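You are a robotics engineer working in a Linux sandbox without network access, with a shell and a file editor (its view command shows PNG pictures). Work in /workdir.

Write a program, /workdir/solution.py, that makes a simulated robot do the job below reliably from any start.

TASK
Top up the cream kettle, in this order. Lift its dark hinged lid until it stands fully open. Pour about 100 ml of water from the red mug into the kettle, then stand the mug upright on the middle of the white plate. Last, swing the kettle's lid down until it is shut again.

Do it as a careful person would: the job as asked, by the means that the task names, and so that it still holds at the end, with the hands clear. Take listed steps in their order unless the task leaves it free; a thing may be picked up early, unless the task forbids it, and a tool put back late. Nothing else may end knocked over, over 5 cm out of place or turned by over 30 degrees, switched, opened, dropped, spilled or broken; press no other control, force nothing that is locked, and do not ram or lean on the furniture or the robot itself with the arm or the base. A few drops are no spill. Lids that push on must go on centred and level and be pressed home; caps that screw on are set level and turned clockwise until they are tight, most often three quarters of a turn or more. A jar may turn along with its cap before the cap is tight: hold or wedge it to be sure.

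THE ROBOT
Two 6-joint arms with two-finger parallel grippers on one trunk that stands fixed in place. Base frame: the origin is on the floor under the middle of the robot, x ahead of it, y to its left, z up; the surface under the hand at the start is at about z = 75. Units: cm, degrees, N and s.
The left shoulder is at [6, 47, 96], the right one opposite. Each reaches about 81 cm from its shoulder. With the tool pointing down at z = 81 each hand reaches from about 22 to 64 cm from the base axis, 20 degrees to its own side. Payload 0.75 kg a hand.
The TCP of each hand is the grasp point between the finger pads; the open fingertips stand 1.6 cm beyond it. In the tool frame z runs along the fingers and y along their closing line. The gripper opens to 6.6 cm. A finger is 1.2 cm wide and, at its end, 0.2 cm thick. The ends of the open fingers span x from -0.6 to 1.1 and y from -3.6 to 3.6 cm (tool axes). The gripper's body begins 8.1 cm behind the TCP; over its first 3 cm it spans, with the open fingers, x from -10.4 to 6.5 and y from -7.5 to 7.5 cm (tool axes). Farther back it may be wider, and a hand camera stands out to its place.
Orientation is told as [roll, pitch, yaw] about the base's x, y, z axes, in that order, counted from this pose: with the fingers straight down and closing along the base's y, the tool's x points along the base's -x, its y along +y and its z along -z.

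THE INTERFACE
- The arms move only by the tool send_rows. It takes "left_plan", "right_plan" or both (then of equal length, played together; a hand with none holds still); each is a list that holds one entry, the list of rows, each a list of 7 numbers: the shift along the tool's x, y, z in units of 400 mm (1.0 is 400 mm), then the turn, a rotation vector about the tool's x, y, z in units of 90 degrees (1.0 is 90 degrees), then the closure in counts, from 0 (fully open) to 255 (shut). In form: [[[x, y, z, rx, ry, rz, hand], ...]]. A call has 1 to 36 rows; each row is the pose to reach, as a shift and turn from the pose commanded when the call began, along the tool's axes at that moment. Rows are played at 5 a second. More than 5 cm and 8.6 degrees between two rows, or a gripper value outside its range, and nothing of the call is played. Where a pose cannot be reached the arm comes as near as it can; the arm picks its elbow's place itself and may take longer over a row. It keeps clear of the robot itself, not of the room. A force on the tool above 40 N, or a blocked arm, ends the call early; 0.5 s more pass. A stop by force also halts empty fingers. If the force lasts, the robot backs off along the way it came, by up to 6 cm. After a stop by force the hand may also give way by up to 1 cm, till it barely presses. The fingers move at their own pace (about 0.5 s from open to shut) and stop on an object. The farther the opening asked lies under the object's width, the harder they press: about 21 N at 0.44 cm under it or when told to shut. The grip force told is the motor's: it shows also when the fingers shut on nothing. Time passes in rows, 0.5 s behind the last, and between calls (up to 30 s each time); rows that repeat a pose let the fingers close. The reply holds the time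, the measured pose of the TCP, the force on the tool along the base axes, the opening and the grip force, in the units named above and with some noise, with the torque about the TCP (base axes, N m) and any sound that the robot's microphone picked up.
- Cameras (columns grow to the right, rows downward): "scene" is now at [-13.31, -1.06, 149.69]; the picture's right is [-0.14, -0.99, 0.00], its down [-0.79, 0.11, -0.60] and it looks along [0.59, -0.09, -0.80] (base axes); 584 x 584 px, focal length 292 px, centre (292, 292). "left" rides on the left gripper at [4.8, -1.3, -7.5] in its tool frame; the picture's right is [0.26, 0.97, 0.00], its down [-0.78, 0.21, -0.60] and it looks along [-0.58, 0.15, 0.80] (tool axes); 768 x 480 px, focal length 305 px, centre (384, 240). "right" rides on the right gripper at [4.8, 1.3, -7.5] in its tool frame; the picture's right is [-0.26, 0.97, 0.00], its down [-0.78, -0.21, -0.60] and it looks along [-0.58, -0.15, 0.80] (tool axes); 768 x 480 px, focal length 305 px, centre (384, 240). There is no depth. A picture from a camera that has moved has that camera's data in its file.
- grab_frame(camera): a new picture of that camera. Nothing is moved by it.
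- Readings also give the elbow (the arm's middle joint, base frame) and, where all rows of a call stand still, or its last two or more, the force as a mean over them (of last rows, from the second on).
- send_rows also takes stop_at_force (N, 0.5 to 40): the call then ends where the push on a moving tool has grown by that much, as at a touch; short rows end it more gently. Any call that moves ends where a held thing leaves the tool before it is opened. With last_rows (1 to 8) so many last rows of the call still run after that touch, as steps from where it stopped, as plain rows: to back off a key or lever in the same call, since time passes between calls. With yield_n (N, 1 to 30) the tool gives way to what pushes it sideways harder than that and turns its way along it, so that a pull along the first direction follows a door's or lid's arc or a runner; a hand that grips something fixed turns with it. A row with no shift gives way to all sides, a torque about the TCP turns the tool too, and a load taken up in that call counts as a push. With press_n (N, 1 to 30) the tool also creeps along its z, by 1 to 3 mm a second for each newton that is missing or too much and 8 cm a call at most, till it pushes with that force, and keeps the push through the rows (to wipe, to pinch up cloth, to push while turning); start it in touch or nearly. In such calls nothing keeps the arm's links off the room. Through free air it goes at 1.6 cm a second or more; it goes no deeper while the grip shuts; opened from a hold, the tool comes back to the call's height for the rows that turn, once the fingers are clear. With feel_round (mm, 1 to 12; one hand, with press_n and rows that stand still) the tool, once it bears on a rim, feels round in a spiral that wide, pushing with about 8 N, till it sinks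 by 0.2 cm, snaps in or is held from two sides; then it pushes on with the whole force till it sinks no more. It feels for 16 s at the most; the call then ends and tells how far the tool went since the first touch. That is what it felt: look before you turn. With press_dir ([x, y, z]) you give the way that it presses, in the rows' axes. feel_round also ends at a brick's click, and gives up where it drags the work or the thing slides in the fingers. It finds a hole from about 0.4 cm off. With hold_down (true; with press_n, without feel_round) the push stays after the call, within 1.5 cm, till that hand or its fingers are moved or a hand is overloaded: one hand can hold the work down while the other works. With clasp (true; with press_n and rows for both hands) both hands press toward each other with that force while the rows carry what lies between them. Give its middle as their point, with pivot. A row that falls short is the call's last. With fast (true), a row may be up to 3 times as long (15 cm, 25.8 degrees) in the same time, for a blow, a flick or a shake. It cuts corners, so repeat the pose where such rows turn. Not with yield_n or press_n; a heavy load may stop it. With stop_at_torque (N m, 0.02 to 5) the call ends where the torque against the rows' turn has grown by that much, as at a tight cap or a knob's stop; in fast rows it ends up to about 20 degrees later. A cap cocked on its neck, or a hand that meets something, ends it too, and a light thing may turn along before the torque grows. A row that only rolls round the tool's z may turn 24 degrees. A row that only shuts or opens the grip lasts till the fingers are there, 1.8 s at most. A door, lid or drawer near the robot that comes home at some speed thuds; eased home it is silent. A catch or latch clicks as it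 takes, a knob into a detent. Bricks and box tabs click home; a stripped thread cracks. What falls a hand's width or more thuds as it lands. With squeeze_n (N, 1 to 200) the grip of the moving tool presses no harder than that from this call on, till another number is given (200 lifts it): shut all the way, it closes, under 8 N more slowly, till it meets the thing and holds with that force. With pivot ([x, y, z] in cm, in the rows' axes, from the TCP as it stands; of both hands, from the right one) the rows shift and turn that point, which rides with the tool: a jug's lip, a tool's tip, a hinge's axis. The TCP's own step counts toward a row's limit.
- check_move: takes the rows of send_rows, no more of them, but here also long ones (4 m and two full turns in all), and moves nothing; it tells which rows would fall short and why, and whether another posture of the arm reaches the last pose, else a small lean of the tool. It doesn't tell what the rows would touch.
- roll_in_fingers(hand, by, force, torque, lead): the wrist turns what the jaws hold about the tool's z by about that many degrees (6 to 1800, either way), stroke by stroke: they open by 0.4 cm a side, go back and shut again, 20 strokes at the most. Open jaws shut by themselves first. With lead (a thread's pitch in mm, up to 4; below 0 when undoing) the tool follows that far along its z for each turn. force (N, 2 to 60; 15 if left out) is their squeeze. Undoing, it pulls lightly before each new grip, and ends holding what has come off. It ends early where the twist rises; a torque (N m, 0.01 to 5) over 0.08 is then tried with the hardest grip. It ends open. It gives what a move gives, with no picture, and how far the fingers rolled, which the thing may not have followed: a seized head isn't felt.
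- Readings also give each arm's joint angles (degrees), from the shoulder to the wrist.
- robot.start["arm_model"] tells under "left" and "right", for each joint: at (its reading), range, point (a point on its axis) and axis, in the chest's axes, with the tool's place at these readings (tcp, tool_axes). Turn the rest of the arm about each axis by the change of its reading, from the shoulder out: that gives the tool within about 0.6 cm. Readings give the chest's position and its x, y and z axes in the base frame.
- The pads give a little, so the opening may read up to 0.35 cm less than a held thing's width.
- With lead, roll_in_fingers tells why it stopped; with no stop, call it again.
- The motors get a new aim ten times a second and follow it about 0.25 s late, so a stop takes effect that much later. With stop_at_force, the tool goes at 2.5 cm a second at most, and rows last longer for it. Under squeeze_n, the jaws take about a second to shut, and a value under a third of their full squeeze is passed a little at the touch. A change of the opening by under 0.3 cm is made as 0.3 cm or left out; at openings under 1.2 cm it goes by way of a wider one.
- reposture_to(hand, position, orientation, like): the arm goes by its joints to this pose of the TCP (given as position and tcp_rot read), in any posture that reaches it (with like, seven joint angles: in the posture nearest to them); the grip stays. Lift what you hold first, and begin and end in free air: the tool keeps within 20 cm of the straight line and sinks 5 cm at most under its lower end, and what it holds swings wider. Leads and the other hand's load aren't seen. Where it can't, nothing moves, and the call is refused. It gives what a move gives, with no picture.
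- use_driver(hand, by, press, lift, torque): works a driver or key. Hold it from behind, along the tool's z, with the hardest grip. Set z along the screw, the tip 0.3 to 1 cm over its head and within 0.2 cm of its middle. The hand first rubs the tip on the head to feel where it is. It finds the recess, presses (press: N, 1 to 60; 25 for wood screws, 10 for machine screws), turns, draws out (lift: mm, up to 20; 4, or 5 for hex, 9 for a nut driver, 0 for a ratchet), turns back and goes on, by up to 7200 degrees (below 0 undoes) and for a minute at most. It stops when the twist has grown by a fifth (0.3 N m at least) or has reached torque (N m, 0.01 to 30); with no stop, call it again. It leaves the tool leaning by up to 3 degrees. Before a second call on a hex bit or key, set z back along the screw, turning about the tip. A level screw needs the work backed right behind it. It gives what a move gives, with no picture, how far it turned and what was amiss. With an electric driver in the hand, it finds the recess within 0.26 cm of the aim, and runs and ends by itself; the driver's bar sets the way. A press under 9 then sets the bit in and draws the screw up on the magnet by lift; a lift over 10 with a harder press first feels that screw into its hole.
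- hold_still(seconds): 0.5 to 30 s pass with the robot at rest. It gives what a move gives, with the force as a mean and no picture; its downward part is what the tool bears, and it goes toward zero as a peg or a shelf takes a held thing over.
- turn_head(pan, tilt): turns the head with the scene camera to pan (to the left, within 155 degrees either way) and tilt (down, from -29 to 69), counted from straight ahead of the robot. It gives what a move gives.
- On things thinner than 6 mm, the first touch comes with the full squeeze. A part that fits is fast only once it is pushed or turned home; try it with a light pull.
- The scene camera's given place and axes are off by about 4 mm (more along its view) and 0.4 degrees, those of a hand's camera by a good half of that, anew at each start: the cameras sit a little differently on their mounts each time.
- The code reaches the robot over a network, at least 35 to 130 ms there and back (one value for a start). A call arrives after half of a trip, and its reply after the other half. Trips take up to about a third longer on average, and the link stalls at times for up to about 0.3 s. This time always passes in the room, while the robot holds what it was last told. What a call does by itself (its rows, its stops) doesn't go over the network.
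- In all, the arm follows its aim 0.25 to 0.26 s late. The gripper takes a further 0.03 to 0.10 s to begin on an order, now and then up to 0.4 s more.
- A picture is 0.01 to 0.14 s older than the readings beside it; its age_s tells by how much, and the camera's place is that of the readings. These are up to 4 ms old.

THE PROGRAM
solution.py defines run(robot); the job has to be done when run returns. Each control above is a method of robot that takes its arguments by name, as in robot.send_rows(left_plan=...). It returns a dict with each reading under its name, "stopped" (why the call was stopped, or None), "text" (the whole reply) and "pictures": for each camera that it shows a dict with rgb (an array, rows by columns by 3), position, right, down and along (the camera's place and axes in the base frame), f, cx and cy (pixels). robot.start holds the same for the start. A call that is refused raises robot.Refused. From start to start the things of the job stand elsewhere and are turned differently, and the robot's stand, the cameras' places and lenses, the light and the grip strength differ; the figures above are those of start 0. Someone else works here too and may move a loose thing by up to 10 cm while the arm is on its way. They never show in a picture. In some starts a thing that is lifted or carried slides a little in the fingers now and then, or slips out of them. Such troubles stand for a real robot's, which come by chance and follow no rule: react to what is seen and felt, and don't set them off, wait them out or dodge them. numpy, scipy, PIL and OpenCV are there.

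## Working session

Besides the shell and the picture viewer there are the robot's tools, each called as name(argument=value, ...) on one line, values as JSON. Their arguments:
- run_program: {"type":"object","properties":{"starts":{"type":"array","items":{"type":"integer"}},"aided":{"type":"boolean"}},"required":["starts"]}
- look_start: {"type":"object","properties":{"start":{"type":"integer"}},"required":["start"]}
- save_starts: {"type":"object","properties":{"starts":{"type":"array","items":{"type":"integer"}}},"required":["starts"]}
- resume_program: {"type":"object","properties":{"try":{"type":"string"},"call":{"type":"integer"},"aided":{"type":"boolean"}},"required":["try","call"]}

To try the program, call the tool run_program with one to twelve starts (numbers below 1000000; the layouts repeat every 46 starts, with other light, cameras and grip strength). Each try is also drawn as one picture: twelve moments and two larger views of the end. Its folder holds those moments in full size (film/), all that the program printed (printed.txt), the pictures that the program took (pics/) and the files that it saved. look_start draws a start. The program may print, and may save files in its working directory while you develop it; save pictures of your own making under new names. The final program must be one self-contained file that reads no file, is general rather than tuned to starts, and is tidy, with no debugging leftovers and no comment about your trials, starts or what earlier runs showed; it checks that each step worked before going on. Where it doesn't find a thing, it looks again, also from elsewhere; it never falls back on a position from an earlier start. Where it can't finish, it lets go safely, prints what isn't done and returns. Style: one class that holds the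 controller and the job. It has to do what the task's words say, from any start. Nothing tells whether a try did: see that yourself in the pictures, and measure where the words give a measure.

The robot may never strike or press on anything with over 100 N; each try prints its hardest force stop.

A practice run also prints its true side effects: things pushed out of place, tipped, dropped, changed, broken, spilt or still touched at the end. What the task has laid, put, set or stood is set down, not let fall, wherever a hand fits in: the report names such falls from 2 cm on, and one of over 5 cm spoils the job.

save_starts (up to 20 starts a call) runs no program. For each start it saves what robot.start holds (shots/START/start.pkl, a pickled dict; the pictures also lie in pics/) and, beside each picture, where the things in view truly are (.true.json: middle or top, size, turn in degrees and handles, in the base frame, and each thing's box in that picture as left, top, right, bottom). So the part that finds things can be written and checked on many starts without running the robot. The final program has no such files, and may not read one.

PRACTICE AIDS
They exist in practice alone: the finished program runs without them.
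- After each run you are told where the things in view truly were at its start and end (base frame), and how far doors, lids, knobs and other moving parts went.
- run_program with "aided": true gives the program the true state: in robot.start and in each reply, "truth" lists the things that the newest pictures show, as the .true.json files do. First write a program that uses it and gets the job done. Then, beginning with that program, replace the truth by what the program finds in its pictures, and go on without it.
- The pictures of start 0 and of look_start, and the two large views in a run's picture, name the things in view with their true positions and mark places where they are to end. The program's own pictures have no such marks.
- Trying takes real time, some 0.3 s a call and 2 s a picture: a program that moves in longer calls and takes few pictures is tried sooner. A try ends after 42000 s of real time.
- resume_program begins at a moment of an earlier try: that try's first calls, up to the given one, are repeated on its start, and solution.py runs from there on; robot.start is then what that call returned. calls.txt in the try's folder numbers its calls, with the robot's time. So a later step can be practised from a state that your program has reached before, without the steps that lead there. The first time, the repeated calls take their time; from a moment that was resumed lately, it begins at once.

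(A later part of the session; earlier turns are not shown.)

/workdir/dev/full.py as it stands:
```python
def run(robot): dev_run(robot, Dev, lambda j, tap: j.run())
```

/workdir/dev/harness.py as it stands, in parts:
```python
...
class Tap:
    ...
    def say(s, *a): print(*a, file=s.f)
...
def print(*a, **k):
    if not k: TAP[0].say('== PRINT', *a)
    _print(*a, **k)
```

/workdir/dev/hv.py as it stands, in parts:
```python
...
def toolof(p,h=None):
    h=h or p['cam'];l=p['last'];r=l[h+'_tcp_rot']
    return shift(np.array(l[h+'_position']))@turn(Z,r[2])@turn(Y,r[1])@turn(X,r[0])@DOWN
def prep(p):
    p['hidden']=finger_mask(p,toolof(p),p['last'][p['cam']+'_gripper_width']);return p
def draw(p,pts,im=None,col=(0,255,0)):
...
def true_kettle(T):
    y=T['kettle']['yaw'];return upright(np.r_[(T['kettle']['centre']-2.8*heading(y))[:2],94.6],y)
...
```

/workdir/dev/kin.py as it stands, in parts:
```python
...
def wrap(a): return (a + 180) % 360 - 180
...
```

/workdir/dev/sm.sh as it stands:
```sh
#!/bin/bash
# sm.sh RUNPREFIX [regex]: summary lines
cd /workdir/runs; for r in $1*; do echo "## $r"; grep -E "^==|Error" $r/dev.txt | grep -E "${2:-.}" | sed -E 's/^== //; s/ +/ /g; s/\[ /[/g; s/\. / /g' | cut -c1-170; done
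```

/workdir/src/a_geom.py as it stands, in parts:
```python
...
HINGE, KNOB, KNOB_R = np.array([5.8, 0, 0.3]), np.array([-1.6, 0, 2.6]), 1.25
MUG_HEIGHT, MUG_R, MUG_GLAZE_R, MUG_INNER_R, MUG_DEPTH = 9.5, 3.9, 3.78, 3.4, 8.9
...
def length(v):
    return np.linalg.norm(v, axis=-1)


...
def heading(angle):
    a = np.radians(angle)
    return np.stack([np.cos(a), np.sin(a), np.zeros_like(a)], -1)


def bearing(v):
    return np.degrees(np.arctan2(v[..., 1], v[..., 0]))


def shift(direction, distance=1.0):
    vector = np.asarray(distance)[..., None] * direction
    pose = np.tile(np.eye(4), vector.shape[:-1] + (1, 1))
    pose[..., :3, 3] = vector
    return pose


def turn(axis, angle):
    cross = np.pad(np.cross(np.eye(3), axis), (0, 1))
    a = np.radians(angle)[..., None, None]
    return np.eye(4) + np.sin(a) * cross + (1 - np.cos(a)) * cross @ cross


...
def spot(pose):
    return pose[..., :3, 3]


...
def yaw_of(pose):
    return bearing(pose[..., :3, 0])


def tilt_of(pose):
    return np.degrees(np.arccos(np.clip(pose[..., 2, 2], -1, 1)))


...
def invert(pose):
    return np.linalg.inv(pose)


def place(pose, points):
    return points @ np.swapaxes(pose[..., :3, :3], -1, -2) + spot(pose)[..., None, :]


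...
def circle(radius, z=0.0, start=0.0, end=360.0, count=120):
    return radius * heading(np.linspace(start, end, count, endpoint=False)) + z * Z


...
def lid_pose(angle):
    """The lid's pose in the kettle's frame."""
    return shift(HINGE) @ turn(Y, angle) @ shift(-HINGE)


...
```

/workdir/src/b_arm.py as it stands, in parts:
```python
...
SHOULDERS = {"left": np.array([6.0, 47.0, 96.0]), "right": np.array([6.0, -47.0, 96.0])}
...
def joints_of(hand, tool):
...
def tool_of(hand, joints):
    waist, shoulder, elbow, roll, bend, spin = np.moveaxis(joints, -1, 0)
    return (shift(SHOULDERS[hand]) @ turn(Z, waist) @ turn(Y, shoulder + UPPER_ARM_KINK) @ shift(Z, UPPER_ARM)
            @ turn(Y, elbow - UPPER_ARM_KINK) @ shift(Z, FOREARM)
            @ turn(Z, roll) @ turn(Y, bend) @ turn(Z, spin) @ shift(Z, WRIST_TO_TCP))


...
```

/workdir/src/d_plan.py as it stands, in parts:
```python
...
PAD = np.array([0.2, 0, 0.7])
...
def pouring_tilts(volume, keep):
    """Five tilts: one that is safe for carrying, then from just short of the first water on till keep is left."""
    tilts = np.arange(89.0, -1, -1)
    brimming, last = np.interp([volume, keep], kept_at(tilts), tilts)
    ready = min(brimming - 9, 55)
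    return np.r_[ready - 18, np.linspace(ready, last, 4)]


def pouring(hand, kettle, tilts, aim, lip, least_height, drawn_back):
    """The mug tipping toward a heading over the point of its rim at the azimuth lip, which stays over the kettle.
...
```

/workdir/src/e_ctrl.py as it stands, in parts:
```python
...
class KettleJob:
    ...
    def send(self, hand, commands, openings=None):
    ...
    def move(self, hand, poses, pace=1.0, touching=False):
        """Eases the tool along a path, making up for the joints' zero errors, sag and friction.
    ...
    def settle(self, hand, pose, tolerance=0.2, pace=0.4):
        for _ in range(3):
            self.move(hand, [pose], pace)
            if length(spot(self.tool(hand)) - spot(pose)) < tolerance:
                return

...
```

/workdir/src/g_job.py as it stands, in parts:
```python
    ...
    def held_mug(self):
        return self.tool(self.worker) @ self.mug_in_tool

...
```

run_program(starts=[10,34,49,67,48,77], aided=true)

```text
start 10: the program ran to its end; ended at 863 s after 320 calls; force stops 0; side effects: none; picture: runs/027_start10/film.png
truly, at the start (base frame, cm): kettle lid middle [61.9, 18.9, 94.9], turned to -0.0 degrees (shut 0.0, open 82.0); mug middle [37.5, -3.7, 79.7], turned -166.0 degrees; kettle middle [59.1, 18.6, 84.8], turned -173.0 degrees; side plate middle [33.9, -23.0, 76.1], turned -89.0 degrees; teaspoon middle [40.0, 75.0, 75.7], turned -90.0 degrees
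truly, at the end (base frame, cm): kettle lid middle [60.8, 21.6, 94.9], turned to -0.0 degrees (shut 0.0, open 82.0); mug middle [32.2, -23.5, 80.2], turned -167.0 degrees; kettle middle [58.2, 20.4, 84.8], turned -154.0 degrees; side plate middle [33.9, -23.0, 76.1], turned -89.0 degrees; lid middle [62.0, 47.0, 85.3], turned -80.0 degrees; teaspoon middle [40.0, 75.0, 75.7], turned -90.0 degrees
truly, parts that move: kettle lid turns from 0 (shut) to 82 (open) degrees: -0 at the start, -0 to 81.7 on the way, -0 at the end; kettle switch turns from 0 (shut) to 14 (open) degrees: -0 at the start, -0 to -0 on the way, 0 at the end; dial turns from 0 (shut) to 355 (open) degrees: 0 at the start, 0 to 0 on the way, 0 at the end; kitchen scale tare button slides from 0 (shut) to 2 (open) mm: -0 at the start, -0 to -0 on the way, -0 at the end
trouble: the lid didn't follow the hand
trouble: the lid didn't follow the hand
trouble: the left arm was stopped: stopped in row 16 (left hand): the held thing left the tool; the commanded pose is now the measured one
poured about 93 ml
done

start 34: the program ran to its end; ended at 909 s after 309 calls; force stops 1, the hardest at 42 N; side effects: spilled 5 ml or g; kettle was pushed out of place; something was spilt; picture: runs/027_start34/film.png
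truly, at the start (base frame, cm): kettle lid middle [54.2, 23.0, 94.9], turned to -0.0 degrees (shut 0.0, open 82.0); mug middle [36.3, -5.4, 79.7], turned -55.0 degrees; kettle middle [51.4, 23.3, 84.8], turned 175.0 degrees; side plate middle [30.7, -31.6, 76.1], turned -83.0 degrees
truly, at the end (base frame, cm): kettle lid middle [50.0, 24.1, 94.9], turned to -0.0 degrees (shut 0.0, open 82.0); mug middle [30.1, -33.4, 80.2], turned -105.0 degrees; kettle middle [47.5, 22.7, 84.8], turned -149.0 degrees; side plate middle [30.7, -31.6, 76.1], turned -83.0 degrees; lid middle [57.0, 42.0, 85.3], turned -80.0 degrees; teaspoon middle [35.0, 70.0, 75.7], turned -90.0 degrees; choc spread jar middle [57.0, 42.0, 80.5], turned -80.0 degrees
truly, parts that move: kettle lid turns from 0 (shut) to 82 (open) degrees: -0 at the start, -0 to 82 on the way, -0 at the end; kettle switch turns from 0 (shut) to 14 (open) degrees: -0 at the start, -0 to -0 on the way, 0 at the end; dial turns from 0 (shut) to 355 (open) degrees: 0 at the start, 0 to 0 on the way, 0 at the end; kitchen scale tare button slides from 0 (shut) to 2 (open) mm: -0 at the start, -0 to -0 on the way, -0 at the end
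trouble: the mug doesn't sit well in the fingers
poured about 102 ml
trouble: the left arm was stopped: stopped in row 5 (left hand): the force on the tool passed its limit at 42 N (the readings are from after the stop); the commanded pose is now the measured one
done

start 49: the program ran to its end; ended at 795 s after 272 calls; force stops 0; side effects: none; picture: runs/027_start49/film.png
truly, at the start (base frame, cm): kettle lid middle [52.4, 11.2, 94.9], turned to -0.0 degrees (shut 0.0, open 82.0); mug middle [32.0, -16.0, 79.7], turned 93.0 degrees; kettle middle [50.1, 12.8, 84.8], turned 146.0 degrees; side plate middle [30.0, -34.0, 76.1], turned 94.0 degrees
truly, at the end (base frame, cm): kettle lid middle [52.5, 11.4, 94.9], turned to -0.0 degrees (shut 0.0, open 82.0); mug middle [28.4, -32.6, 80.2], turned 131.0 degrees; kettle middle [50.2, 13.0, 84.8], turned 146.0 degrees; side plate middle [30.0, -34.0, 76.1], turned 94.0 degrees; lid middle [57.0, 32.0, 85.3], turned -80.0 degrees
truly, parts that move: kettle lid turns from 0 (shut) to 82 (open) degrees: -0 at the start, -0 to 82 on the way, -0 at the end; dial turns from 0 (shut) to 355 (open) degrees: 0 at the start, 0 to 0 on the way, 0 at the end; kettle switch turns from 0 (shut) to 14 (open) degrees: -0 at the start, -0 to -0 on the way, 0 at the end; kitchen scale tare button slides from 0 (shut) to 2 (open) mm: -0 at the start, -0 to -0 on the way, -0 at the end
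poured about 93 ml
trouble: the left fingers didn't get a good hold
done

start 67: the program ran to its end; ended at 1146 s after 389 calls; force stops 1, the hardest at 40 N; side effects: none; picture: runs/027_start67/film.png
truly, at the start (base frame, cm): kettle lid middle [57.3, 4.8, 94.9], turned to -0.0 degrees (shut 0.0, open 82.0); mug middle [36.6, -2.3, 79.7], turned 167.0 degrees; kettle middle [57.1, 7.6, 84.8], turned 96.0 degrees; side plate middle [31.7, -43.3, 76.1], turned 74.0 degrees; teaspoon middle [35.0, 60.0, 75.7], turned -90.0 degrees
truly, at the end (base frame, cm): kettle lid middle [56.8, 9.7, 100.6], turned to 81.9 degrees (shut 0.0, open 82.0); mug middle [36.7, -1.9, 79.7], turned -148.0 degrees; kettle middle [57.2, 7.6, 84.8], turned 100.0 degrees; side plate middle [31.7, -43.3, 76.1], turned 74.0 degrees; teaspoon middle [35.0, 60.0, 75.7], turned -90.0 degrees; dial middle [55.0, 69.5, 79.8], turned to 0.0 degrees (shut 0.0, open 355.0)
truly, parts that move: kettle lid turns from 0 (shut) to 82 (open) degrees: -0 at the start, -0 to 82 on the way, 81.9 at the end; dial turns from 0 (shut) to 355 (open) degrees: 0 at the start, 0 to 0 on the way, 0 at the end; kettle switch turns from 0 (shut) to 14 (open) degrees: 0 at the start, 0 to 0 on the way, 0 at the end; kitchen scale tare button slides from 0 (shut) to 2 (open) mm: -0 at the start, -0 to -0 on the way, -0 at the end
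trouble: the right arm was stopped: stopped in row 1 (right hand): the force on the tool passed its limit at 40 N (the readings are from after the stop); the commanded pose is now the measured one
trouble: the mug doesn't sit well in the fingers
trouble: the mug doesn't sit well in the fingers
trouble: the mug doesn't sit well in the fingers
trouble: the mug doesn't sit well in the fingers
trouble: the mug doesn't sit well in the fingers
trouble: the mug doesn't sit well in the fingers
not done: pour the water, stand the mug on the plate, shut the lid

start 48: the program ran to its end; ended at 712 s after 261 calls; force stops 0; side effects: spilled 6 ml or g; something was spilt; picture: runs/027_start48/film.png
truly, at the start (base frame, cm): kettle lid middle [52.6, 13.5, 94.9], turned to -0.0 degrees (shut 0.0, open 82.0); mug middle [34.5, -7.0, 79.7], turned -60.0 degrees; kettle middle [51.6, 16.1, 84.8], turned 112.0 degrees; side plate middle [31.0, -32.1, 76.1], turned -162.0 degrees; teaspoon middle [35.0, 65.0, 75.7], turned -90.0 degrees
truly, at the end (base frame, cm): kettle lid middle [51.7, 14.1, 94.9], turned to -0.0 degrees (shut 0.0, open 82.0); mug middle [30.0, -33.7, 80.2], turned -110.0 degrees; kettle middle [50.9, 16.8, 84.8], turned 109.0 degrees; side plate middle [31.0, -32.1, 76.1], turned -162.0 degrees; teaspoon middle [35.0, 65.0, 75.7], turned -90.0 degrees; lid middle [57.0, 37.0, 85.3], turned -80.0 degrees; dial middle [55.0, 74.5, 79.8], turned to 0.0 degrees (shut 0.0, open 355.0)
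truly, parts that move: kettle lid turns from 0 (shut) to 82 (open) degrees: -0 at the start, -0 to 82 on the way, -0 at the end; dial turns from 0 (shut) to 355 (open) degrees: 0 at the start, 0 to 0 on the way, 0 at the end; kettle switch turns from 0 (shut) to 14 (open) degrees: 0 at the start, 0 to 0 on the way, 0 at the end; kitchen scale tare button slides from 0 (shut) to 2 (open) mm: -0 at the start, -0 to -0 on the way, -0 at the end
trouble: the lid didn't follow the hand
poured about 99 ml
done

start 77: the program ran to its end; ended at 853 s after 302 calls; force stops 0; side effects: none; picture: runs/027_start77/film.png
truly, at the start (base frame, cm): kettle lid middle [46.8, 13.6, 94.9], turned to -0.0 degrees (shut 0.0, open 82.0); mug middle [34.9, -16.1, 79.7], turned 116.0 degrees; kettle middle [49.4, 14.6, 84.8], turned 23.0 degrees; side plate middle [37.5, -37.5, 76.1], turned -88.0 degrees; lid middle [57.0, 32.0, 85.3], turned -80.0 degrees
truly, at the end (base frame, cm): kettle lid middle [46.7, 13.5, 94.9], turned to -0.0 degrees (shut 0.0, open 82.0); mug middle [38.4, -36.0, 80.2], turned 73.0 degrees; kettle middle [49.3, 14.6, 84.8], turned 26.0 degrees; side plate middle [37.5, -37.5, 76.1], turned -88.0 degrees; teaspoon middle [35.0, 60.0, 75.7], turned -90.0 degrees; dial middle [55.0, 69.5, 79.8], turned to 0.0 degrees (shut 0.0, open 355.0); lid middle [57.0, 32.0, 85.3], turned -80.0 degrees
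truly, parts that move: kettle lid turns from 0 (shut) to 82 (open) degrees: -0 at the start, -0 to 82 on the way, -0 at the end; dial turns from 0 (shut) to 355 (open) degrees: 0 at the start, 0 to 0 on the way, 0 at the end; kettle switch turns from 0 (shut) to 14 (open) degrees: -0 at the start, -0 to -0 on the way, 0 at the end; kitchen scale tare button slides from 0 (shut) to 2 (open) mm: -0 at the start, -0 to -0 on the way, -0 at the end; egg box lid turns from 0 (shut) to 150 (open) degrees: -0 at the start, -0 to -0 on the way, -0 at the end
poured about 102 ml
done
```

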